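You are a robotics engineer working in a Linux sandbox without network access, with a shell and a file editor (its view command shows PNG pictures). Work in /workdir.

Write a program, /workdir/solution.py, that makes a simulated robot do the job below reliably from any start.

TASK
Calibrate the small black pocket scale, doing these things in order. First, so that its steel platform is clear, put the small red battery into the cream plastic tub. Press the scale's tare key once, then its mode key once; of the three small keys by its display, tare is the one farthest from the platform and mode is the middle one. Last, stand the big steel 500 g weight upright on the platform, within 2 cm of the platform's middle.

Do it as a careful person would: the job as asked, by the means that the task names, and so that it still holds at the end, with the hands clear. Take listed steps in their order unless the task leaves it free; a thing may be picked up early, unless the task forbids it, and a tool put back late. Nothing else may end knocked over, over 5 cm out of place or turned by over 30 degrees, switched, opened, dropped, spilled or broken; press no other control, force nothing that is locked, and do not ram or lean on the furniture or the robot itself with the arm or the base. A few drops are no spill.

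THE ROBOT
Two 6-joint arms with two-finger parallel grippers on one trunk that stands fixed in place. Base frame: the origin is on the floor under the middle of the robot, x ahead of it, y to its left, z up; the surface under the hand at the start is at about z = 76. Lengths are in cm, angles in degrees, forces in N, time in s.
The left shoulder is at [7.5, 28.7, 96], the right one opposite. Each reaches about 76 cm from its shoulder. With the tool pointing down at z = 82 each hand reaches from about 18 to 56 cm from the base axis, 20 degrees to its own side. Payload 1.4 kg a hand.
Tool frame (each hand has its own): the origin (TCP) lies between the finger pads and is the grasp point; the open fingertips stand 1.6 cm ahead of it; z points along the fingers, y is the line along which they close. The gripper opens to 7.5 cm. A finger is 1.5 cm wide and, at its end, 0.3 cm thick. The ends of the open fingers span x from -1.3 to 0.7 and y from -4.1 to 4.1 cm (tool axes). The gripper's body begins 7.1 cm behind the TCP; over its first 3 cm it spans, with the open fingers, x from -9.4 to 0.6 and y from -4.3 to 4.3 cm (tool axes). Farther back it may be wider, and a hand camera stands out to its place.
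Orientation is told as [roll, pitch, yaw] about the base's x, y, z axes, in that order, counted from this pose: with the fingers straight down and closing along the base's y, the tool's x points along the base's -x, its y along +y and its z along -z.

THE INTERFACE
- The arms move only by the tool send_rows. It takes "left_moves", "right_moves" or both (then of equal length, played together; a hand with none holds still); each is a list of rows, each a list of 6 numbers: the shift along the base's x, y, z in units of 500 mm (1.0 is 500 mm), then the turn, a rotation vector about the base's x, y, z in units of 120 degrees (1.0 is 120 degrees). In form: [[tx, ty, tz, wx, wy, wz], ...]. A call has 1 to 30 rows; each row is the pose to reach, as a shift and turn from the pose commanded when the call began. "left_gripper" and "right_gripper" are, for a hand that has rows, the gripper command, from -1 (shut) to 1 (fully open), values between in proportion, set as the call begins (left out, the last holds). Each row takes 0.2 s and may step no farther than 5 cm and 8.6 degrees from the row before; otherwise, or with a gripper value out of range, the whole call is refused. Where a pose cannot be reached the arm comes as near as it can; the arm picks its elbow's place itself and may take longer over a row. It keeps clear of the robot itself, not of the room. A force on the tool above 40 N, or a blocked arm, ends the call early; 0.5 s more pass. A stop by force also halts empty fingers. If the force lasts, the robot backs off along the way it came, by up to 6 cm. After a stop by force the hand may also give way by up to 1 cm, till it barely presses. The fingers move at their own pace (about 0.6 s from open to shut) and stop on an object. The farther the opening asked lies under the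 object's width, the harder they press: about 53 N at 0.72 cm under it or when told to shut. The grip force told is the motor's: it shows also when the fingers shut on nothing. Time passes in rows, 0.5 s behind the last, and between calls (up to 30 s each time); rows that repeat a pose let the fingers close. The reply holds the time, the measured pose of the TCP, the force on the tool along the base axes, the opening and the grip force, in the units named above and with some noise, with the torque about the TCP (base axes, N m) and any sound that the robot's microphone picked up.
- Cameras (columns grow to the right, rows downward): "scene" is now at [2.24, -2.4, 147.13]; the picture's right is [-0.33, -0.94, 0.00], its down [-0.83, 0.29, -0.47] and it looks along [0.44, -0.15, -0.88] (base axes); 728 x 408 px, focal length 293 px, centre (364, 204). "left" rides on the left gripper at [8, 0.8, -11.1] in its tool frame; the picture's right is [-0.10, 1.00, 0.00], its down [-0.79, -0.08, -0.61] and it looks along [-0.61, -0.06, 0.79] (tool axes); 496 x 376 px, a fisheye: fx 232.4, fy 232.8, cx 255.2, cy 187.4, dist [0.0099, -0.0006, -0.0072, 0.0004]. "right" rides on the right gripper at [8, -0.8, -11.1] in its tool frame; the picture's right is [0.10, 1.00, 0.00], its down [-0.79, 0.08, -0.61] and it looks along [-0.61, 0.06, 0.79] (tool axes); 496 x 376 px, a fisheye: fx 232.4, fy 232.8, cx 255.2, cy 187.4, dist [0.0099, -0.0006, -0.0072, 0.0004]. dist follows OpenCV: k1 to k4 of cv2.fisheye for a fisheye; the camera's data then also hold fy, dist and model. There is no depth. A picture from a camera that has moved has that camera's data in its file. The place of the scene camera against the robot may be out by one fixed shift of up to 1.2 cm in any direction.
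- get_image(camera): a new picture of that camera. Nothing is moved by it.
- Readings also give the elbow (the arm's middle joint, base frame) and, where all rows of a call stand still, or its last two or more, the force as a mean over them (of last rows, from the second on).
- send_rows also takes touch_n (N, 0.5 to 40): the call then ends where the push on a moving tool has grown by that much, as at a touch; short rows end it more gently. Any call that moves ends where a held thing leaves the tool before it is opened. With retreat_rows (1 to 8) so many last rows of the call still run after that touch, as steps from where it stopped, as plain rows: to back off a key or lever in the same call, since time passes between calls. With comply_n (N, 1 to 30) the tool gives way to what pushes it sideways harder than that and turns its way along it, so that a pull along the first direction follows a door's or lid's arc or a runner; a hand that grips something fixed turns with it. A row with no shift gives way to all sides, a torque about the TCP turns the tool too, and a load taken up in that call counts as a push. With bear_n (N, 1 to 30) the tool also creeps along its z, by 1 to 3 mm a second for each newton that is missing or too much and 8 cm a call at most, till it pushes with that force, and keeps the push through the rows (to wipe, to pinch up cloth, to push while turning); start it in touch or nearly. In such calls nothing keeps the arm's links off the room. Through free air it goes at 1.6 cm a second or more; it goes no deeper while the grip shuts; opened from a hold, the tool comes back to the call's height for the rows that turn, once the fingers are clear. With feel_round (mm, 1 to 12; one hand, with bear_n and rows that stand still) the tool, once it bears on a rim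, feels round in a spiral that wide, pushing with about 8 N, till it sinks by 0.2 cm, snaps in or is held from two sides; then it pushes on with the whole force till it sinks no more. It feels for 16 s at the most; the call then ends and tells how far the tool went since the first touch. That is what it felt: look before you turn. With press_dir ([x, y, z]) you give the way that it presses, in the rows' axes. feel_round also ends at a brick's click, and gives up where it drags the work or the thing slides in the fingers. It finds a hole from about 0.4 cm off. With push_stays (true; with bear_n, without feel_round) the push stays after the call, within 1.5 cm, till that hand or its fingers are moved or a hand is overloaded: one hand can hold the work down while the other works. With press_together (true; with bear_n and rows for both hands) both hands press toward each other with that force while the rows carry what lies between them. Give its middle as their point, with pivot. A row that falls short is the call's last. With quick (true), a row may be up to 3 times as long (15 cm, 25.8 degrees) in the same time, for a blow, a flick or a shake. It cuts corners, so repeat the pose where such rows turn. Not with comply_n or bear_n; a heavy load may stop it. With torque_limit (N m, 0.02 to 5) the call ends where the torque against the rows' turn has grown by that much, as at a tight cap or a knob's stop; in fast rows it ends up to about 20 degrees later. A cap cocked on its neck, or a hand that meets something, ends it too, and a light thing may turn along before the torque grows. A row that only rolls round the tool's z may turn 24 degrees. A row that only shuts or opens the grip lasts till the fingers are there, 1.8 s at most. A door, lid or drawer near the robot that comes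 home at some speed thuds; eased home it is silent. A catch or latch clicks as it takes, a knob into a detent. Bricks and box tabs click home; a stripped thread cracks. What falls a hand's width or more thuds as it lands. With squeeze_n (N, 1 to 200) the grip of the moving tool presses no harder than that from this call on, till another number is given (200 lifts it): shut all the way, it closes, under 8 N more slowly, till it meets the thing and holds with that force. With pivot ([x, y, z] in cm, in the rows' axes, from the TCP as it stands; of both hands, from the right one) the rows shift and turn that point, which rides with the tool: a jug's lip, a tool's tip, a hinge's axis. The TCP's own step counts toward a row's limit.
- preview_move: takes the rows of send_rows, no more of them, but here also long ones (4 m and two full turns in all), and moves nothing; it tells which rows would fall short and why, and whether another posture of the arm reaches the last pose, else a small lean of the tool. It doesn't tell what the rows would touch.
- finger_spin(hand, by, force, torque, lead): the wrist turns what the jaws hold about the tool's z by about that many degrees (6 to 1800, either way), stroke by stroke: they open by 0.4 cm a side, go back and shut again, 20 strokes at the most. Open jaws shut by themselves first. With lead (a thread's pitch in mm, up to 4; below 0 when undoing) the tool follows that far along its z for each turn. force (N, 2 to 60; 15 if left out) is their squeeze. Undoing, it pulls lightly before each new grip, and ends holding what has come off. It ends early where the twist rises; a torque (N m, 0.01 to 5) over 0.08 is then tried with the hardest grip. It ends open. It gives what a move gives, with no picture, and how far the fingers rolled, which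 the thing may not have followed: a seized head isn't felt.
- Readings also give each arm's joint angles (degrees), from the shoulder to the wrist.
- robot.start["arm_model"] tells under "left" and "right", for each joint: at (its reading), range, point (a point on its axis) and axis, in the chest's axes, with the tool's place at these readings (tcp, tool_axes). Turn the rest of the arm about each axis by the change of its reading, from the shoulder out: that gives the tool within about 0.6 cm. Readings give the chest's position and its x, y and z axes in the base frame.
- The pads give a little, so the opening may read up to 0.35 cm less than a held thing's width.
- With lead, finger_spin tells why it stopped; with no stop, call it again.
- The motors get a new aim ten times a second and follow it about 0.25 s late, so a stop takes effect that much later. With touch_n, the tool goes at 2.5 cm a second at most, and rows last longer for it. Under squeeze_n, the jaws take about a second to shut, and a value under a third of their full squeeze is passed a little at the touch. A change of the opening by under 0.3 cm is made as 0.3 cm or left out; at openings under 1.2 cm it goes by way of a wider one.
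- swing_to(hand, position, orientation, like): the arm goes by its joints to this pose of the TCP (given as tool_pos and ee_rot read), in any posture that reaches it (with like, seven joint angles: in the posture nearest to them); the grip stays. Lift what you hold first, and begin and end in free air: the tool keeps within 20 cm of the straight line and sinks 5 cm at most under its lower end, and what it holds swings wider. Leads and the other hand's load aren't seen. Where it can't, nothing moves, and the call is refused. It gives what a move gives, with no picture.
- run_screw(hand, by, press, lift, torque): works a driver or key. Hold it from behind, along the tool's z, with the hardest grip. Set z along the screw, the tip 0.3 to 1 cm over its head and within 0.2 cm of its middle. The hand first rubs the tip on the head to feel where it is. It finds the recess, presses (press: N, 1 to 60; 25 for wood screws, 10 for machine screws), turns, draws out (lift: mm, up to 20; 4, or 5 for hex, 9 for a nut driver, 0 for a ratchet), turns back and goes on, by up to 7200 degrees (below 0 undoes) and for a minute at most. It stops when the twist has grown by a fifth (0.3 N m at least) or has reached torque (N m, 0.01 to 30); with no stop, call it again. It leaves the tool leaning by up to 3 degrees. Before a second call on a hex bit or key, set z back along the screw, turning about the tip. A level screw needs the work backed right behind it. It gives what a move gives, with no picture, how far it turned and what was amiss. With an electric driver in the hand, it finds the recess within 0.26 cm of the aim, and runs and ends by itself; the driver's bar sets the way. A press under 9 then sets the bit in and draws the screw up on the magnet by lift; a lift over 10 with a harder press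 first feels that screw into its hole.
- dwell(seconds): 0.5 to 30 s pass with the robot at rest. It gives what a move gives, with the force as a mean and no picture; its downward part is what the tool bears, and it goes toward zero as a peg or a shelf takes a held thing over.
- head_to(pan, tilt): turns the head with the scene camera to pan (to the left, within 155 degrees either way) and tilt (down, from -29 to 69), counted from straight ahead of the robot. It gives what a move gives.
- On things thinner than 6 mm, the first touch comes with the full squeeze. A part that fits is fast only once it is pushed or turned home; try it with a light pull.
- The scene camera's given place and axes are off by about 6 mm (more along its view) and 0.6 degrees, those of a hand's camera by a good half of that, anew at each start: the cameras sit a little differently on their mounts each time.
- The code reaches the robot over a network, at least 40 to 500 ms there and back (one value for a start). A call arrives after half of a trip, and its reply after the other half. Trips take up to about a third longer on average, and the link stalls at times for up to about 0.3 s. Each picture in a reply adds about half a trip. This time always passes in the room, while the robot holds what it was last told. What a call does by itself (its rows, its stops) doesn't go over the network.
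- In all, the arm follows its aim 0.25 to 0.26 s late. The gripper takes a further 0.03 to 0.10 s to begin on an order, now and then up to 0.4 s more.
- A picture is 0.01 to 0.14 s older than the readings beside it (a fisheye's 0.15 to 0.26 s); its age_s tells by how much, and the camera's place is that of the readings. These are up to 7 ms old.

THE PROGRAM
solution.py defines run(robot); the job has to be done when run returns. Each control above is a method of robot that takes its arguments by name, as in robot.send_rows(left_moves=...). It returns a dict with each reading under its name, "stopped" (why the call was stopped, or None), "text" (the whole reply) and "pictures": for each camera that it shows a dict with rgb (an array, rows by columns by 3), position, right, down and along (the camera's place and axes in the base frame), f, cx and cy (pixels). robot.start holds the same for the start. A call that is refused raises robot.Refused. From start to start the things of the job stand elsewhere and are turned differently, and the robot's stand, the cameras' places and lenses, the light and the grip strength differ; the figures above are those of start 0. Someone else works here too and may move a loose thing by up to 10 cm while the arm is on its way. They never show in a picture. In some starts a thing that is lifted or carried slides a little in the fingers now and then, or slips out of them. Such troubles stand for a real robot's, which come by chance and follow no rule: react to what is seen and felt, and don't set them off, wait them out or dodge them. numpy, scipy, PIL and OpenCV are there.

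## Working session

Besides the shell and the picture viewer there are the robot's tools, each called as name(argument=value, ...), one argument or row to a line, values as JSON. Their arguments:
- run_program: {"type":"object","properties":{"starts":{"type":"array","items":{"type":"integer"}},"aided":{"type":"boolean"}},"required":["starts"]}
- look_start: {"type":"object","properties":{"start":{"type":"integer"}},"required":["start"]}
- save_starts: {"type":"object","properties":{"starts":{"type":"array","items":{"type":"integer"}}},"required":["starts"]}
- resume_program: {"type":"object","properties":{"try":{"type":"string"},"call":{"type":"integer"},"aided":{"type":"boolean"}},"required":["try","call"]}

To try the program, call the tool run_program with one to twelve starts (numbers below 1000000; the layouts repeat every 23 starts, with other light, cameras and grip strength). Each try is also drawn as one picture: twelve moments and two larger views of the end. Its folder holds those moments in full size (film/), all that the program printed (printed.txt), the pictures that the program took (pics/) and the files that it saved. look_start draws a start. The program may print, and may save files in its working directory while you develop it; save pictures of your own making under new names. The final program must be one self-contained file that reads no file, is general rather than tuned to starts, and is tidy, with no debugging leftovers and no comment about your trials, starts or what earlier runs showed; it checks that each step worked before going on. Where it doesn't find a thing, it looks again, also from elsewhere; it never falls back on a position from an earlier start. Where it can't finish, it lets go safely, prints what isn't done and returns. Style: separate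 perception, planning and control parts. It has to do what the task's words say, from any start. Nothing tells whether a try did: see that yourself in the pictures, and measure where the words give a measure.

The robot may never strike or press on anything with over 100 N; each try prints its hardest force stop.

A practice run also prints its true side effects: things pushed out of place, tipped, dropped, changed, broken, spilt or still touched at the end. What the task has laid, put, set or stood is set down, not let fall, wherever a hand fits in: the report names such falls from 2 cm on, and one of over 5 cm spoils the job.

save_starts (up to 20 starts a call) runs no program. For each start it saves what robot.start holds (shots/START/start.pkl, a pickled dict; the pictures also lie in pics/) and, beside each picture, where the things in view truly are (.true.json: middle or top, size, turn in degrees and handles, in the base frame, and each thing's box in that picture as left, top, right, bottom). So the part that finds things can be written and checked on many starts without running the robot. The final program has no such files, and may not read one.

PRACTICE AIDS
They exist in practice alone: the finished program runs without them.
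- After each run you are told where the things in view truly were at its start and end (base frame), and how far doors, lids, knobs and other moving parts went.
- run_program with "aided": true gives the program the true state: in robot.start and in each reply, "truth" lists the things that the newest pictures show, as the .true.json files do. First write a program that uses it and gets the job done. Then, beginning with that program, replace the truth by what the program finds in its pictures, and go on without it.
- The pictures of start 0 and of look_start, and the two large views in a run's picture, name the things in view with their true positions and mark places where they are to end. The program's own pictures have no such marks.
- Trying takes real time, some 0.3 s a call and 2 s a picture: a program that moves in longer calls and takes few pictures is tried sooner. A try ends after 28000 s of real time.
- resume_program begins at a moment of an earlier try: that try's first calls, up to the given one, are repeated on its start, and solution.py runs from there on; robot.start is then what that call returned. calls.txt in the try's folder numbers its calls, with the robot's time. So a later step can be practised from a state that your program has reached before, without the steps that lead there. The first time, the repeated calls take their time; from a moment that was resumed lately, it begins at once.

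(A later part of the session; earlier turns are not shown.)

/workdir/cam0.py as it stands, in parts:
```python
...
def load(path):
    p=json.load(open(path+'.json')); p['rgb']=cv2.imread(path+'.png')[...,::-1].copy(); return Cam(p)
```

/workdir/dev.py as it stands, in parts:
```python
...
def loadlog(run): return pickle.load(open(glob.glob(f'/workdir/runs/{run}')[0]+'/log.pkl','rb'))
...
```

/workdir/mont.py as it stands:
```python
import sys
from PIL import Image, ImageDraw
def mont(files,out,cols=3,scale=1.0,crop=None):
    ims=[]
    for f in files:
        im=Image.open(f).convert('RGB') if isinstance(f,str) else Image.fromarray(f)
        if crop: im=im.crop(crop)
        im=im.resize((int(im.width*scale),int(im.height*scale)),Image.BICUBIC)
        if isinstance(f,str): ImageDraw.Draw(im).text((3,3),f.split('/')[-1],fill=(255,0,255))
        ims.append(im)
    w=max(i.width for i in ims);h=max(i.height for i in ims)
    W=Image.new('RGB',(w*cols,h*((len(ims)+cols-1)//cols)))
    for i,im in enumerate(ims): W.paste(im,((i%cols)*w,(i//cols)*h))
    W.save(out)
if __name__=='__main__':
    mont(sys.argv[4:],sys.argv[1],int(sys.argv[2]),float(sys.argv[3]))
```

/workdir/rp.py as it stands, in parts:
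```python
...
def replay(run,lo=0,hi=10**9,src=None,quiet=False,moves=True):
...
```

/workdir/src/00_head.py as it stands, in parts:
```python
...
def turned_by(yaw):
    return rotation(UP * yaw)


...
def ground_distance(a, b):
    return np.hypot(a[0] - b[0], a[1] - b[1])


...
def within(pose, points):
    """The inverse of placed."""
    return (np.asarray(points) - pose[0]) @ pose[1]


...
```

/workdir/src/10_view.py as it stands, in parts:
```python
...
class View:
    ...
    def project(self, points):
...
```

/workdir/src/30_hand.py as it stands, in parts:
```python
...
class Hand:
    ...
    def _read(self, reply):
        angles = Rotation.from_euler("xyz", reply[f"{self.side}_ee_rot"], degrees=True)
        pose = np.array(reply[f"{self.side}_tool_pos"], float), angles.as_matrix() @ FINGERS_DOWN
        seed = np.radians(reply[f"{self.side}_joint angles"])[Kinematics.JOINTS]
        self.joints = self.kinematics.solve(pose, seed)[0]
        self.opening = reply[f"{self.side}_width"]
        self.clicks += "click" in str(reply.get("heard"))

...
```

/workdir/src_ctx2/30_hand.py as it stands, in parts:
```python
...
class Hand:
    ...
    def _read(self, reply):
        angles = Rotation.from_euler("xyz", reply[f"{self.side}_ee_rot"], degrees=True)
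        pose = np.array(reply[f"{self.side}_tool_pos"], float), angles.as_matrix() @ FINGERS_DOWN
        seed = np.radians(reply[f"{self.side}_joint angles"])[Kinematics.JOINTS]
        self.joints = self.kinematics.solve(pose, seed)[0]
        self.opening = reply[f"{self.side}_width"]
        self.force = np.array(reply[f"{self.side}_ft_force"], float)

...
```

```bash
cd /workdir && cat src/40_job.py; cat rec.py rp.py
```

```text
def come_down(hand, aim, stages):
    """Lower a hand towards the pose that aim finds anew in each picture, and give that pose.

    A stage is a height above the pose, with the misses allowed there sideways and in height.
    """
    target = aim()
    for height, sideways, upwards in stages:
        hand.move(raised(target, height), step=1.2)
        for _ in range(5):
            target = aim()
            miss = raised(target, height)[0] - hand.pose[0]
            if np.hypot(*miss[:2]) < sideways and abs(miss[2]) < upwards:
                break
            if np.hypot(*miss[:2]) > 3:
                raise Trouble("the thing under the hand has been moved")
            if np.linalg.norm(miss) < 0.8:
                hand.nudge(hand.pose[0], miss)
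            else:
                hand.move(raised(target, height), step=0.7)
        else:
            raise Trouble("the hand does not settle over its work")
    return target


def land_on_key(hand, key_frame):
    """Set the edge of the shut fingertips lightly on the middle of a key.

    key_frame finds the key anew in each picture. The hand first goes to the line along which the
    shoulder alone lowers it onto the key.
    """
    clicks, last_height = hand.clicks, np.inf
    for _ in range(30):
        frame, edge = key_frame(), placed(hand.pose, KEY_EDGE)
        (along, across, height), way = within(frame, edge), hand.sinking_way(edge)
        landing = within(frame, edge + max(height, 0) * way) * [1, 1, 0]
        touching = height < 0.07 or (height < 0.3 and last_height - height < 0.03)
        last_height = np.inf
        if hand.clicks > clicks or (touching and abs(along) < 0.14 and abs(across) < 0.3):
            return
        off_line = abs(landing[0]) > 0.09 + 0.1 * height or abs(landing[1]) > 0.2
        if touching or (off_line and height < 0.1 + 0.8 * np.linalg.norm(landing)):
            hand.nudge(edge, -0.6 * way)
        elif off_line:
            hand.nudge(edge, -frame[1] @ landing, by_shoulder=False)
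        else:
            hand.nudge(edge, (height if height < 0.3 else height / 2) * way)
            last_height = height
    raise Trouble("the fingertips do not settle on the key")


def push_key(hand, key_frame):
    """Press ever harder till a click is heard or the fingertips leave the key, then ease off."""
    clicks, force = hand.clicks, 0.0
    while hand.clicks == clicks and force < 24:
        hand.bear(placed(hand.pose, KEY_EDGE), 2.0)
        force += 2.0
        if hand.clicks == clicks and abs(within(key_frame(), placed(hand.pose, KEY_EDGE))[0]) > 0.24:
            break
    hand.bear(placed(hand.pose, KEY_EDGE), -force)


# ----------------------------------------------------------------------------------------------
# Control: the job
# ----------------------------------------------------------------------------------------------

class Job:
    """The steps, and what is known of the things. A place that is None has to be sought."""
    ATTEMPTS = 1
    PARKED = {"left": (26, 32, 101), "right": (26, -32, 101)}
    VIEWPOINTS = [(0, PARKED),
                  (-35, {**PARKED, "right": (18, -14, 101)}),
                  (35, {**PARKED, "left": (18, 14, 101)})]
    TRAVEL_Z = TABLE_Z + 9.0

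    def __init__(self, robot):
        self.robot = robot
        self.hands = [Hand(robot, side) for side in self.PARKED]
        self.places = dict.fromkeys(("scale", "battery", "tub", "weight"))
        self.misses = {name: [] for name in self.places}
        self.load = None
        self.pressed = set()

    def attempt(self, step):
        """Do a step, trying again after trouble. Tells whether it got done."""
        for _ in range(self.ATTEMPTS):
            try:
                step()
                return True
            except Trouble as trouble:
                print(f"Trouble: {trouble}.")
        return False

    # Looking

    def park(self, hand, spot=None):
        spot = np.array(spot or self.PARKED[hand.side], float)
        if np.linalg.norm(hand.pose[0] - spot) > 4:
            hand.rise(self.TRAVEL_Z)
            hand.move((spot, FINGERS_DOWN))

    def survey(self, pan, spots):
        """Look over the table with the head for the things whose places are not known."""
        for hand in self.hands:
            self.park(hand, spots[hand.side])
        self.robot.head_to(pan=pan, tilt=58)
        view = View(self.robot.get_image(camera="scene")["pictures"]["scene"])
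        for hand in self.hands:
            hand.hide_in(view)
        places = self.places
        if places["scale"] is None:
            places["scale"] = spot_scale(view, self.misses["scale"])
        if places["scale"] is not None:
            for name, match in (("tub", match_tub), ("weight", match_weight)):
                if places[name] is None:
                    places[name] = spot_beside(view, match, places["scale"], self.misses[name])
            if places["battery"] is None:
                places["battery"] = find_battery(view, places["scale"], places["scale"][0], 20)

    def need(self, *names):
        """The places of some things. Those not known are sought, from one viewpoint after another."""
        first = sum(len(self.misses[name]) for name in names)
        for index in range(first, first + len(self.VIEWPOINTS)):
            if any(self.places[name] is None for name in names):
                self.survey(*self.VIEWPOINTS[index % len(self.VIEWPOINTS)])
        for name in names:
            if self.places[name] is None:
                raise Trouble(f"the {name} is not to be seen")
        return [self.places[name] for name in names]

    def note(self, name, found, expected):
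        """Keep what a close look has found; if that is nothing, the thing has to be sought anew."""
        self.places[name] = found
        if found is None:
            self.misses[name].append(expected)
            raise Trouble(f"the {name} is not where it was last seen")
        return found

    def see_scale(self, hand, view, least_visible=0.3):
        expected = self.places["scale"]
        scale = find_scale(view, expected, least_visible)
        if scale is not None and np.linalg.norm(scale[0] - view.pose[0]) < 30:
            scale = hand.level(view, scale)
        return self.note("scale", scale, expected[0])

    def see(self, name, find, view):
        return self.note(name, find(view, self.places[name]), self.places[name])

    def obstacles(self, *names):
        sizes = {"tub": (TUB_RADIUS, TUB_HEIGHT), "weight": (WEIGHT_RADIUS, WEIGHT_HEIGHT)}
        return [Obstacle((self.places[name], np.eye(3)), *sizes[name])
                for name in names if self.places[name] is not None]

    def choose(self, plan, hands=None):
        """The hand that suits some work best, and its postures. The other hand gets out of the way."""
        hand, chosen = min(((hand, plan(hand.kinematics)) for hand in hands or self.hands),
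                           key=lambda option: sum(posture.cost for posture in option[1]))
        if not np.isfinite(sum(posture.cost for posture in chosen)):
            raise Trouble("the work is out of reach")
        for other in self.hands:
            if other is not hand:
                self.park(other)
        hand.rise(self.TRAVEL_Z)
        return hand, *chosen

    # The battery

    def clear_platform(self):
        hand = self.take_battery()
        self.put_into_tub(hand)

    def take_battery(self):
        scale, tub = self.need("scale", "tub")
        if self.places["battery"] is None:
            self.places["battery"] = Battery(placed(scale, PLATFORM), scale[1][:, 0], 0.0, True)

        def plan(kinematics):
            return (battery_posture(kinematics, self.places["battery"], self.obstacles("tub", "weight")),
                    tub_posture(kinematics, tub, self.obstacles("weight")))

        def aim(least_visible=0.3):
            view, known = hand.look(), self.places["battery"]
            battery = find_battery(view, self.see_scale(hand, view, least_visible), known.middle, 16)
            self.note("battery", battery, known.middle)
            battery.cap_ahead += known.cap_ahead * (battery.axis @ known.axis) ** 3
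            return battery_grasp(battery, posture)

        hand, posture, _ = self.choose(plan)
        hand.grip(FULL_OPENING)
        hand.move(posture.viewing(placed(scale, SCALE_TOP * UP)))
        aim(0.7)
        hand, posture, _ = self.choose(plan, [hand])
        hand.move(raised(battery_grasp(self.places["battery"], posture), HOVER - 2))
        hand.grip(BATTERY_OPENING)
        come_down(hand, aim, [(3.5, 1.0, 1.0), (1.3, 0.35, 0.3), (0.0, 0.5, 0.14)])
        hand.grip(0.0, squeeze=20)
        if not 0.55 < hand.opening < 1.4:
            raise Trouble("the fingers did not get the battery")
        hand.rise(self.TRAVEL_Z, step=1.2)
        return hand

    def put_into_tub(self, hand):
        hand, posture = self.choose(
            lambda kinematics: [tub_posture(kinematics, self.places["tub"], self.obstacles("weight"))], [hand])

        def aim():
            return posture.pose(self.see("tub", find_tub, hand.look()) + TUB_RELEASE * UP)

        hand.move(posture.pose(at_height(self.places["tub"], self.TRAVEL_Z + 2)))
        target = come_down(hand, aim, [(8.0, 1.5, 1.0), (5.8, 0.35, 0.5)])
        hand.move(target, step=0.8)
        if np.linalg.norm(hand.pose[0] - target[0]) > 1.0:
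            raise Trouble("the hand did not get into the tub")
        hand.grip(1.9)
        hand.move(raised(target, 6.0), step=1.0)
        hand.move(raised(target, TUB_VIEW))
        view = hand.look()
        if not battery_in_tub(view, self.see("tub", find_tub, view)):
            raise Trouble("the battery does not show in the tub")

    # The keys

    def press(self, name):
        scale, = self.need("scale")

        def key_frame():
            scale = self.see_scale(hand, hand.look())
            return placed(scale, KEYS[name]), scale[1]

        def aim():
            place = key_frame()[0]
            return posture.pose(place, KEY_EDGE)

        def plan(kinematics):
            return [key_posture(kinematics, self.places["scale"], self.obstacles("tub", "weight"))]

        hand, posture = self.choose(plan)
        if not hand.mount_checked:
            hand.grip(FULL_OPENING)
        hand.move(posture.viewing(scale[0]))
        self.see_scale(hand, hand.look(), 0.7)
        hand, posture = self.choose(plan, [hand])
        hand.grip(0.0)
        come_down(hand, aim, [(3.0, 1.0, 1.0), (1.0, 1.0, 0.5)])
        clicks = hand.clicks
        land_on_key(hand, key_frame)
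        if hand.clicks == clicks:
            push_key(hand, key_frame)
        edge = placed(hand.pose, KEY_EDGE)
        hand.nudge(edge, -1.0 * hand.sinking_way(edge))
        if hand.clicks == clicks:
            raise Trouble(f"the {name} key did not click")

    # The weight

    def stand_weight(self):
        self.need("scale", "weight")

        def plan(kinematics):
            return weight_postures(kinematics, self.places["weight"], self.places["scale"], self.obstacles("tub"))

        def aim():
            return weight_grasp(self.see("weight", find_weight, hand.look()), taking)

        hand, taking, setting = self.choose(plan)
        hand.grip(FULL_OPENING)
        hand.move(taking.viewing(self.places["weight"] + 3 * UP))
        aim()
        hand, taking, setting = self.choose(plan, [hand])
        hand.grip(WEIGHT_OPENING)
        target = come_down(hand, aim, [(HOVER, 1.5, 1.5), (5.8, 0.5, 0.7), (0.0, 0.7, 0.6)])
        hand.grip(0.0)
        if abs(hand.opening - 2 * WEIGHT_RADIUS) > 0.6:
            raise Trouble("the fingers did not get the weight")
        foot = within(hand.pose, self.places["weight"]) * [1, 0, 1]
        hand.move(raised(hand.pose, 2.0), step=0.8)
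        hand.move(raised(target, SCALE_TOP + 1.8), step=0.8)

        def aim_platform():
            view = hand.look()
            view.hide(placed(hand.pose, foot) + np.vstack([arc(WEIGHT_RADIUS + 0.2, z, 0, 330, 12) for z in (0, WEIGHT_HEIGHT)]))
            return setting.pose(placed(self.see_scale(hand, view), PLATFORM), foot)

        hand.look()
        hand.move(setting.pose(placed(self.places["scale"], PLATFORM) + 1.8 * UP, foot), step=1.2)
        target = come_down(hand, aim_platform, [(1.2, 0.5, 0.6)])
        hand.move(raised(target, 0.3), step=0.5)
        hand.lower_till_borne(3.0)
        hand.look()
        hand.grip(WEIGHT_OPENING)
        hand.look()
        hand.move((hand.pose[0] + 3.0 * UP - 4.0 * heading(setting.yaw), hand.pose[1]), step=1.0)
        hand.look()
        hand.move(raised(hand.pose, 4.0))
        hand.look()


def run(robot):
    job = Job(robot)
    steps = [("putting the battery into the tub", job.clear_platform),
             ("pressing the tare key", partial(job.press, "tare")),
             ("pressing the mode key", partial(job.press, "mode")),
             ("standing the weight on the platform", job.stand_weight)]
    while steps and job.attempt(steps[0][1]):
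        steps.pop(0)
    for hand in job.hands:
        job.park(hand)
    print("Not done: " + ", ".join(name for name, _ in steps) + "." if steps else "The job is done.")
# ---- development recorder
import pickle as _pk
class _Rec:
    def __init__(s,r): s._r=r; s.start=r.start; s.Refused=r.Refused; s.log=[('start',{},r.start)]
    def __getattr__(s,n):
        f=getattr(s._r,n)
        def g(**k):
            r=f(**k); s.log.append((n,k,r)); return r
        return g
    def note(s,tag,**k): s.log.append(('note',tag,k))
_run=run
def run(robot):
    r=_Rec(robot)
    try: _run(r)
    finally: _pk.dump(r.log,open('log.pkl','wb'))
"""offline replay: python rp.py RUN [from_call [to_call]]"""
import glob,pickle,sys,numpy as np,cv2
np.set_printoptions(precision=2,suppress=True,linewidth=220)
class Done(BaseException): pass
class Replay:
    class Refused(Exception): pass
    def __init__(s,log): s.log=[l for l in log if l[0]!='note']; s.start=log[0][2]; s.i=0; s.truth={t['name']:t for t in s.start.get('truth',[]) if t['name']!='battery' or t['centre'][2]>78}
    def __getattr__(s,n):
        def g(**k):
            s.i+=1
            if s.i>=len(s.log) or s.log[s.i][0]!=n: raise Done(f'{s.i} {n}')
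            r=s.log[s.i][2]
            for t in r.get('truth',[]):
                if t['name']!='battery' or 'battery' not in s.truth or t['size']==s.truth['battery']['size']: s.truth[t['name']]=t
            if s.on: s.on(n,k,r)
            return r
        return g
def replay(run,lo=0,hi=10**9,src=None,quiet=False,moves=True):
    d=glob.glob(f'/workdir/runs/{run}*')[0]; log=pickle.load(open(d+'/log.pkl','rb'))
    code=open(src or d+'/solution.py').read().split('# ---- development recorder')[0]
    import types; M=types.ModuleType('sol'); sys.modules['sol']=M; G=M.__dict__; exec(code,G); R=Replay(log); G['views']={}; G['R']=R; G['found']={}
    def P(*a):
        if lo<=R.i<=hi and not quiet: print(R.i,*a)
    def on(n,k,r):
        if n=='send_rows' and (r['stopped'] or r.get('heard')): P('  !!',r['stopped'],r.get('heard'))
    R.on=on; G['print']=lambda *a: quiet or print(R.i,'>>',*a)
    H=G['Hand']; cur={}
    def wrap(o,n,post):
        f=o[n] if isinstance(o,dict) else getattr(o,n)
        def g(*a,**k):
            r=f(*a,**k); post(r,*a,**k); return r
        o.__setitem__(n,g) if isinstance(o,dict) else setattr(o,n,g)
    tip=lambda h:G['placed'](h.pose,G['TIP_EDGE'])
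    def looked(v,h): G['views'][R.i]=v; v.tool=h.pose; v.opening=h.opening; cur['h']=h
    wrap(H,'look',looked)
    if moves:
        wrap(H,'move',lambda r,h,t,*a,**k:P(h.side[0],'move',tip(h),'err',h.pose[0]-t[0]))
        wrap(H,'nudge',lambda r,h,p,s,**k:P('  nudge',s,*k))
        wrap(H,'bear',lambda r,h,p,f:P('  bear',f,tip(h)))
        wrap(H,'grip',lambda r,h,o,**k:P('  grip',o,h.opening))
    last={}
    def fo(r,*a,**k): last.setdefault('f',[]).append(r)
    wrap(G,'fit_outline',fo)
    def q():
        f=last.pop('f',[]); b=max(f,key=lambda x:x.score*(x.visible>.3),default=None)
        return '(n%d s%.2f v%.2f)'%(len(f),b.score,b.visible) if b else ''
    wrap(H,'look',lambda *a:last.pop('f',0))
    def rel(p): return None if p is None else p-tip(cur['h'])
    def fs(r,v,*a,**k):
        G['found'][R.i,'scale']=r
        if r is None: return P('   scale None',q())
        P('   scale',q(),r[0],'tilt %.1f'%np.degrees(np.arccos(min(1,r[1][2,2]))),'edge-tare',G['within'](r,G['placed'](cur['h'].pose,G['KEY_EDGE']))-G['KEYS']['tare'])
    wrap(G,'find_scale',fs)
    for n in ('tub','weight'):
        def ft(r,v,*a,n=n,**k): G['found'][R.i,n]=r; P('   '+n,q(),r,'rel',rel(r))
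        wrap(G,'find_'+n,ft)
    def fb(r,v,*a,**k):
        G['found'][R.i,'battery']=r
        P('   battery',*((r.red_middle,round(np.degrees(G['bearing'](r.axis))),round(r.cap_ahead,1),r.on_scale) if r else (None,)))
    wrap(G,'find_battery',fb)
    try: G['run'](R)
    except Done as e: print('replay ended',e)
    return G
def sheet(G,idx,name='v/a.png',cols=3,k=1.0,mask=False):
    ims=[]
    for i in idx:
        v=G['views'][i]; im=v.rgb.copy()
        if mask: im[v.hidden]=im[v.hidden]//2+np.array([100,0,0],np.uint8)
        im=cv2.resize(im,None,fx=k,fy=k,interpolation=cv2.INTER_AREA); cv2.putText(im,str(i),(5,18),0,.6,(255,255,0),2); ims.append(im)
    while len(ims)%cols: ims.append(ims[0]*0)
    cv2.imwrite(name,np.vstack([np.hstack(ims[i:i+cols]) for i in range(0,len(ims),cols)])[...,::-1])
if __name__=='__main__':
    a=sys.argv; G=replay(a[1],*[int(x) for x in a[2:4]]); print('views',list(G['views']))
```

View /workdir/v/a.png

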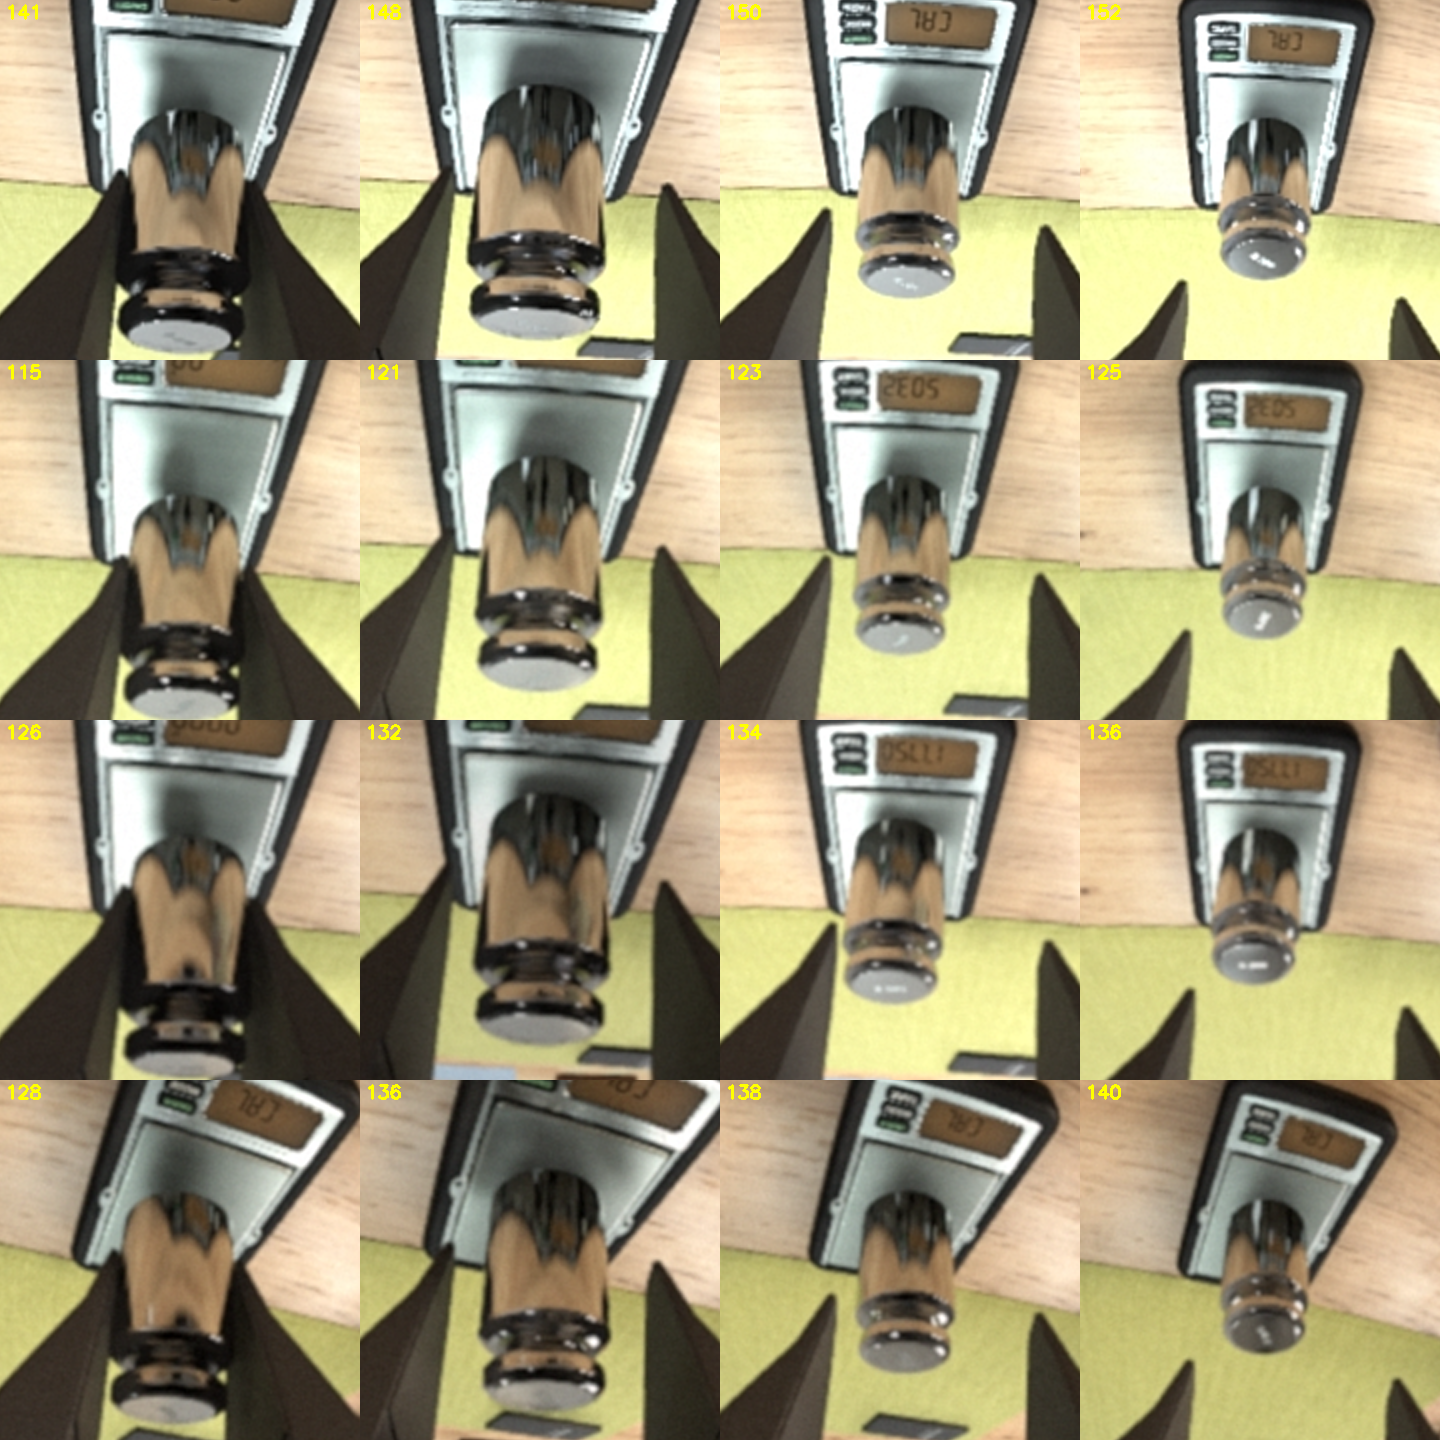

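```bash
cd /workdir && cat t30.py; cat zs.py; cat dev.py; ls runs; cat exp2.py
```

```text
from zs import *
ims=[]
for r in ('012_start0','012_start2','012_start3','012_start5'):
    G=replay(r,quiet=True); k=list(G['views']); sc=[p for (i,n),p in G['found'].items() if n=='scale'][-1]
    for i in (k[-5],k[-3],k[-2],k[-1]):
        ims.append(crop(G,i,G['placed'](sc,[1.4,0,4]),90,2))
save(ims,4)
from rp import *
def crop(G,i,centre,half,k,marks=()):
    v=G['views'][i]; c=np.round(v.project(centre)); o=c-half; M=np.array([[k,0,-o[0]*k+(k-1)/2],[0,k,-o[1]*k+(k-1)/2]],float)
    im=cv2.warpAffine(v.rgb,M,(2*half*k,2*half*k),flags=cv2.INTER_CUBIC)
    for pts,col in marks:
        for a in np.reshape(v.project(pts),(-1,2)): cv2.circle(im,tuple(np.round((a-o+.5)*k-.5).astype(int)),1,col,-1)
    cv2.putText(im,str(i),(5,18),0,.6,(255,255,0),2); return im
def scaleview(G,i,half=70,k=4,at='mid'):
    v=G['views'][i]; p=G['find_scale'](v,(G['found'][i,'scale'][0]*[1,1,0]+[0,0,76],G['turned_by'](G['bearing'](G['found'][i,'scale'][1][:,0]))),.3)
    pl=G['placed']; f=np.vstack([x[:15] for x in G['finger_points'](v.opening)])
    return crop(G,i,pl(p,[0,0,2]) if at=='mid' else pl(v.tool,G['TIP_EDGE']),half,k,[(pl(p,G['SCALE_OUTLINE'].points),(255,0,0)),(pl(v.tool,f),(0,255,0))])
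def save(ims,cols=3):
    while len(ims)%cols: ims.append(ims[0]*0)
    cv2.imwrite('v/a.png',np.vstack([np.hstack(ims[i:i+cols]) for i in range(0,len(ims),cols)])[...,::-1])
import glob,pickle,time,sys
exec(''.join(open(f).read() for f in sorted(glob.glob('/workdir/src/*.py'))))
from mont import mont
np.set_printoptions(precision=2,suppress=True,linewidth=200)
class Fake:
    def __init__(s,st): s.start=st
    def get_image(s,camera): return s.img
def loadlog(run): return pickle.load(open(glob.glob(f'/workdir/runs/{run}')[0]+'/log.pkl','rb'))
def replay(run,sides=('left','right')):
    """yields (index, hand, view, reply) for hand pictures"""
    log=loadlog(run); fk=Fake(log[0][2]); H={h:Hand(fk,h) for h in ('left','right')}
    for i,(n,k,r) in enumerate(log):
        if n=='note': continue
        if 'time' in r:
            for h in H: H[h]._read(r)
        if n=='get_image' and k['camera'] in sides:
            fk.img=r; h=H[k['camera']]; yield i,h,h.look(),r
def zoom(v,centre,half,k,marks=()):
    o=np.asarray(centre)-half; M=np.array([[k,0,-o[0]*k],[0,k,-o[1]*k]],float)
    im=cv2.warpAffine(v.rgb,M,(2*half*k,2*half*k),flags=cv2.INTER_CUBIC)
    for pts,col in marks:
        for a in np.reshape(pts,(-1,2)): cv2.circle(im,tuple(np.round((a-o)*k).astype(int)),2,col,-1)
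    return im
def truescale(log):
    T={t['name']:t for t in log[0][2]['truth']}; sc=T['pocket scale']
    return (np.array(sc['centre'][:2]+[76.]),turned_by(np.radians(sc['yaw']+90)))
def surveys():
    for st in [1,2,3,4,5,6,8,9,12,13,15,19]:
        log=pickle.load(open(f'/workdir/runs/005_start{st}/log.pkl','rb'))
        T=[r for t,r in log if t=='truth'][0]['T']
        yield st,View([r for t,r in log if t=='survey'][0]['pictures']['scene']),T
def handviews(tags):
  for st in [1,2,3,4,5,6,8,9,12,13,15,19]:
    log=pickle.load(open(f'/workdir/runs/005_start{st}/log.pkl','rb'))
    fk=Fake(log[0][1]); H={h:Hand(fk,h) for h in ('left','right')}
    T=[r for t,r in log if t=='truth'][0]['T']; sc=T['pocket scale']
    exp=(np.array(sc['centre'][:2]+[76.]),turned_by(np.radians(sc['yaw']+90))); first={'left':1,'right':1}
    for tag,r in log[1:]:
        if 'time' in r: last=r
        for h in r.get('pictures',{}):
            if h=='scene': continue
            H[h]._read(last); fk.img=r; v=H[h].look(); p=None
            if tag=='bat' or (tag=='scale' and first[h]):
                first[h]=0; p=find_scale(v,exp)
                if p is not None: p=H[h].level(v,p)
            if tag in tags: yield st,tag,H[h],v,{**T,**{t['name']:t for t in r['truth'] if t['name']!='battery' or t['centre'][2]>78.3}},p,exp
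003_start0
004_start0
005_start1
005_start12
005_start13
005_start15
005_start19
005_start2
005_start3
005_start4
005_start5
005_start6
005_start8
005_start9
006_start1
007_start1
007_start2
008_start1
008_start2
009_start6
010_start1
011_start1
012_start0
012_start2
012_start3
012_start4
012_start5
012_start6
013_start4
def run(robot):
    np.set_printoptions(precision=1,suppress=True,linewidth=200)
    job=Job(robot); L,R=job.hands; job.park(L); job.park(R)
    scale=(np.array([34.3,-27.2,76.]),turned_by(np.radians(-45)))
    first=True
    for turn in (0,12,24,45,90):
      out=[]
      for pitch in (20,30):
        p=Posture(np.radians(-45+turn),np.radians(pitch),0,0); res=''
        for back in (0,2,4,6,8,10):
            pose=p.pose(placed(scale,KEYS['tare'])+back*np.array([-.85,-.15,-.45]),KEY_EDGE); s=R.pose
            row=np.r_[(pose[0]-s[0])/50,np.degrees(rotation_vector(pose[1]@s[1].T))/120].tolist()
            r=robot.preview_move(right_moves=[row]); t=r['text']
            if first or back==10 and turn==0 and pitch==30: print({k:v for k,v in r.items()}); first=False
            res+='B' if 'body' in t else 'x' if 'short' in t else '.'
        out.append(res)
      print(turn,out)
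```

```bash
cd /workdir
cat > t31.py <<'E'
from zs import *
rows=[]
for r in ('011_start1','012_start0','012_start2','012_start3','012_start5'):
    G=replay(r,quiet=True); log=G['R'].log
    clicks=[i for i,(n,k,x) in enumerate(log) if x.get('heard')]
    print(r,[(i,log[i][2]['heard'],log[i][2]['time'],[log[j][2].get('time') for j in range(i+1,i+4)]) for i in clicks])
    ks=[i for (i,n),p in G['found'].items() if n=='scale' and p is not None]
    pick=[ks[0],max(k for k in ks if k<clicks[0]),min(k for k in ks if k>clicks[0]),max(k for k in ks if k<clicks[-1]),min(k for k in ks if k>clicks[-1]),list(G['views'])[-1]]
    ims=[]
    for i in pick:
        v=G['views'][i]; p=G['found'].get((i,'scale')) or G['found'][ks[-1],'scale']
        u,w=np.meshgrid(np.linspace(-2.9,-5.6,108),np.linspace(3,-3,240),indexing='ij')
        px=v.project(G['placed'](p,np.dstack([u,w,np.full_like(u,2.03)]))).astype(np.float32)
        im=cv2.remap(v.rgb,px[...,0],px[...,1],cv2.INTER_CUBIC); cv2.putText(im,str(i),(2,12),0,.5,(255,0,0),1); ims.append(im)
    rows.append(np.hstack(ims))
cv2.imwrite('v/a.png',np.vstack(rows)[...,::-1])
E
python t31.py; ls runs/012_start2; cat runs/012_start2/*.txt | head -40
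```

```text
011_start1 [(51, 'click', 86.7, [88.3, 89.8, 91.7]), (105, 'click', 146.0, [147.6, 149.2, 151.8])]
012_start0 [(95, 'click', 155.2, [156.9, 158.8, 160.9]), (119, 'click', 187.2, [189.0, 191.0, 193.6])]
012_start2 [(74, 'click', 100.4, [101.8, 103.5, 105.1]), (93, 'click', 120.0, [121.2, 122.8, 125.6])]
012_start3 [(61, 'click', 86.9, [88.1, 89.8, 91.5]), (104, 'click', 130.0, [131.2, 132.8, 136.4])]
012_start5 [(64, 'click', 102.6, [104.2, 105.9, 107.7]), (99, 'click', 142.2, [143.7, 145.5, 148.1])]
calls.txt
film
film.png
log.pkl
pics
printed.txt
solution.py
1 3.0 s send_rows
2 5.8 s send_rows
3 7.2 s head_to
4 7.3 s get_image
5 13.7 s send_rows
6 18.8 s send_rows
7 18.9 s get_image
8 21.1 s send_rows
9 23.1 s send_rows
10 23.3 s get_image
11 25.1 s send_rows
12 25.2 s get_image
13 27.0 s send_rows
14 27.1 s get_image
15 28.7 s send_rows
16 28.9 s get_image
17 31.9 s send_rows
18 34.1 s send_rows
19 37.2 s send_rows
20 37.3 s get_image
21 39.3 s send_rows
22 39.4 s get_image
23 41.0 s send_rows
24 41.1 s get_image
25 43.9 s send_rows
26 45.7 s send_rows
27 48.0 s send_rows
28 50.2 s send_rows
29 50.3 s get_image
30 54.0 s send_rows
31 55.6 s send_rows
32 60.7 s send_rows
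33 60.8 s get_image
34 62.3 s send_rows
35 64.4 s send_rows
36 64.5 s get_image
37 66.7 s send_rows
38 66.8 s get_image
39 68.4 s send_rows
40 68.5 s get_image
```

View /workdir/v/a.png

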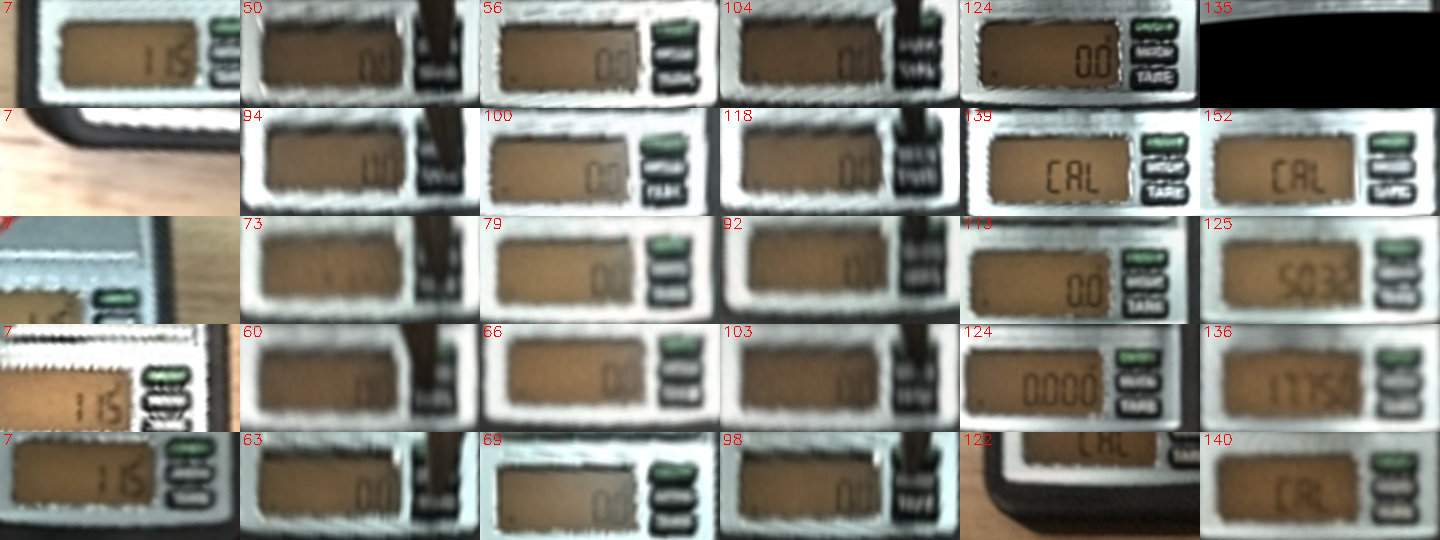

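```bash
cd /workdir && cat > t32.py <<'E'
from zs import *
for r in ('011_start1','012_start0','012_start2','012_start3','012_start5'):
    G=replay(r,quiet=True); log=G['R'].log
    clicks=[i for i,(n,k,x) in enumerate(log) if x.get('heard')]
    c=clicks[-1]
    print(r)
    for i in range(c-3,c+4):
        n,k,x=log[i]
        if n=='send_rows':
            side=[s for s in ('left','right') if s+'_moves' in k][0]
            print('  ',i,x['time'],len(k[side+'_moves']),np.array(k[side+'_moves'][-1][:3])*50,x[side+'_tool_pos'],x[side+'_ft_force'],x.get('heard'))
        else: print('  ',i,n)
print(log[c][2]['text']); print([t for t in log[c-1][2]['truth'] if 'scale' in t['name']])
E
python t32.py; cat runs/012_start2/printed.txt
```

```text
011_start1
   102 get_image
   103 144.0 3 [-0.39 -0.27 -0.59] [39.28, -2.21, 79.68] [-1.7, -2.8, 3.4] None
   104 get_image
   105 146.0 3 [-0.39 -0.28 -0.58] [39.29, -2.2, 79.56] [-1.6, -2.6, 4.4] click
   106 147.6 4 [0.78 0.54 1.17] [39.31, -2.17, 79.69] [-1.5, -2.4, 0.8] None
   107 149.2 4 [0.68 0.69 2.49] [39.82, -1.64, 81.1] [1.5, 0.9, -2.4] None
   108 151.8 5 [0.13 0.13 5.93] [39.94, -1.45, 87.01] [1.1, 0.7, -1.6] None
012_start0
   116 get_image
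   117 185.1 3 [-0.42 -0.31 -0.47] [34.75, -8.12, 79.37] [-2.5, -2.4, 2.7] None
   118 get_image
   119 187.2 3 [-0.42 -0.31 -0.46] [34.75, -8.17, 79.31] [-2.9, -2.5, 4.2] click
   120 189.0 4 [0.84 0.62 0.93] [34.75, -8.08, 79.39] [-1.8, -1.8, 0.7] None
   121 191.0 5 [0.71 0.7  1.9 ] [35.1, -7.72, 80.48] [-0.8, -1.1, -3.2] None
   122 193.6 6 [-0.12 -0.11  5.96] [35.16, -7.8, 86.35] [-0.2, -0.7, -2.0] None
012_start2
   90 get_image
   91 118.5 5 [-0.22 -0.13 -0.46] [43.65, -0.77, 80.67] [0.3, 2.0, 1.8] None
   92 get_image
   93 120.0 3 [-0.43 -0.3  -0.73] [43.56, -0.67, 80.51] [-3.5, -3.1, 4.3] click
   94 121.2 3 [0.43 0.29 0.73] [43.64, -0.72, 80.63] [2.6, 3.0, 1.5] None
   95 122.8 5 [0.51 0.48 2.22] [43.65, -0.71, 81.42] [1.9, 1.7, -2.0] None
   96 125.6 6 [-0.01 -0.01  6.34] [43.7, -0.76, 87.62] [-1.0, -0.3, -2.1] None
012_start3
   101 get_image
   102 128.4 5 [-0.14 -0.03 -0.33] [43.85, -2.22, 79.79] [-2.7, -3.0, 0.9] None
   103 get_image
   104 130.0 3 [-0.44 -0.27 -0.69] [43.86, -2.24, 79.72] [-3.1, -2.3, 3.8] click
   105 131.2 3 [0.44 0.27 0.69] [43.85, -2.2, 79.8] [-3.4, -3.0, 1.7] None
   106 132.8 5 [0.9  0.83 2.53] [44.42, -1.71, 81.0] [0.6, -0.4, -2.8] None
   107 136.4 5 [-0.22 -0.18  5.68] [44.25, -1.84, 86.58] [3.5, 1.4, -3.2] None
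012_start5
   96 get_image
   97 140.3 3 [-0.43  0.32 -0.61] [39.06, 3.15, 79.71] [0.7, -1.4, 3.9] None
   98 get_image
   99 142.2 3 [-0.44  0.33 -0.6 ] [39.03, 3.13, 79.65] [0.2, -0.6, 5.0] click
   100 143.7 4 [ 0.86 -0.65  1.21] [39.11, 3.17, 79.79] [-2.4, 2.2, 2.5] None
   101 145.5 5 [ 0.54 -0.6   2.06] [39.2, 2.99, 80.65] [4.9, -5.1, -2.4] None
   102 148.1 6 [ 0.25 -0.23  6.46] [39.46, 2.9, 86.88] [-0.4, 1.5, -2.6] None
time: 142.2
left_tool_pos: [39.03, 3.13, 79.65]
left_ee_rot: [3.3, -27.5, -5.3]
left_ft_force: [0.2, -0.6, 5.0]
left_moment: [-0.04, 0.03, -0.05]
left_width: 0.0
left_grip_force: 41.9
left_joint angles: [43.3, 34.3, 0.0, 104.5, 20.9, 109.3, 35.3]
left_elbow: [18.29, 18.42, 117.81]
right_tool_pos: [26.04, -32.11, 100.9]
right_ee_rot: [0.1, 0.2, -0.1]
right_ft_force: [-0.2, -0.5, 0.7]
right_moment: [-0.02, 0.03, -0.01]
right_width: 7.5
right_grip_force: 0.1
right_joint angles: [-5.0, -5.4, 0.0, 103.2, 82.4, 90.0, -4.9]
right_elbow: [5.51, -30.0, 122.3]
left joints allow a turn about the tool's z of: [160.0, -80.0]
chest position: [-0.0, 0.02, 95.99]
chest axes: [[1.0, 0.0, 0.0001], [0.0, 1.0, 0.0], [-0.0001, 0.0, 1.0]]
head pan, tilt: [0.1, 58.0]
heard: click
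[{'name': 'pocket scale platform', 'top': [44.9, 5.0, 78.1], 'size': [5.5, 7.8], 'yaw': -90.0}, {'name': 'pocket scale', 'centre': [43.5, 5.0, 77.1], 'size': [7.7, 12.7, 2.1], 'yaw': -90.0, 'tilt': 0, 'foot_top_z': [76.0, 78.1]}, {'name': 'scale cover', 'centre': [78.5, 16.6, 76.6], 'size': [6.6, 11.0, 0.8], 'yaw': -6.0, 'tilt': 1, 'foot_top_z': [76.1, 77.1]}]
The job is done.
```

```bash
cd /workdir && cat > t33.py <<'E'
from dev import *
import json
log=loadlog('013_start4')
pv=[r for n,k,r in log if n=='preview_move']
print({k:v for k,v in pv[0].items() if k!='text'}); print([r['text'] for r in pv if 'body' in r['text']][0])
print(np.array(log[0][2]['arm_model']['right']['range']).T)
for s in range(23):
    T={}
    for f in glob.glob(f'shots/{s}/pics/*.true.json'):
        j=json.load(open(f)); j=j if isinstance(j,list) else j.get('things',j)
        for t in j:
            if 'centre' in t: T[t['name'],tuple(np.round(t['centre']))]=t
    sc=[t for t in T.values() if t['name']=='pocket scale']
    if not sc: print(s,'no scale'); continue
    sc=sc[0]; P=(np.array(sc['centre'][:2]+[76.]),turned_by(np.radians(sc['yaw']+90)))
    print(s,P[0][:2],'|',' | '.join(f"{t['name'][:9]} {within(P,t['centre'])[0]:.1f},{within(P,t['centre'])[1]:.1f} h{t['foot_top_z'][1]-76:.1f}"+(f" y{t['yaw']-sc['yaw']:.0f}" if t['name']=='battery' else '') for t in T.values() if t is not sc and (ground_distance(t['centre'],P[0])<24 or t['foot_top_z'][1]>86)))
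E
python t33.py
```

```text
Traceback (most recent call last):
  File "/workdir/t33.py", line 3, in <module>
    log=loadlog('013_start4')
  File "/workdir/dev.py", line 8, in loadlog
    def loadlog(run): return pickle.load(open(glob.glob(f'/workdir/runs/{run}')[0]+'/log.pkl','rb'))
                                         ~~~~^^^^^^^^^^^^^^^^^^^^^^^^^^^^^^^^^^^^^^^^^^^^^^^^^^^^^^
FileNotFoundError: [Errno 2] No such file or directory: '/workdir/runs/013_start4/log.pkl'
```

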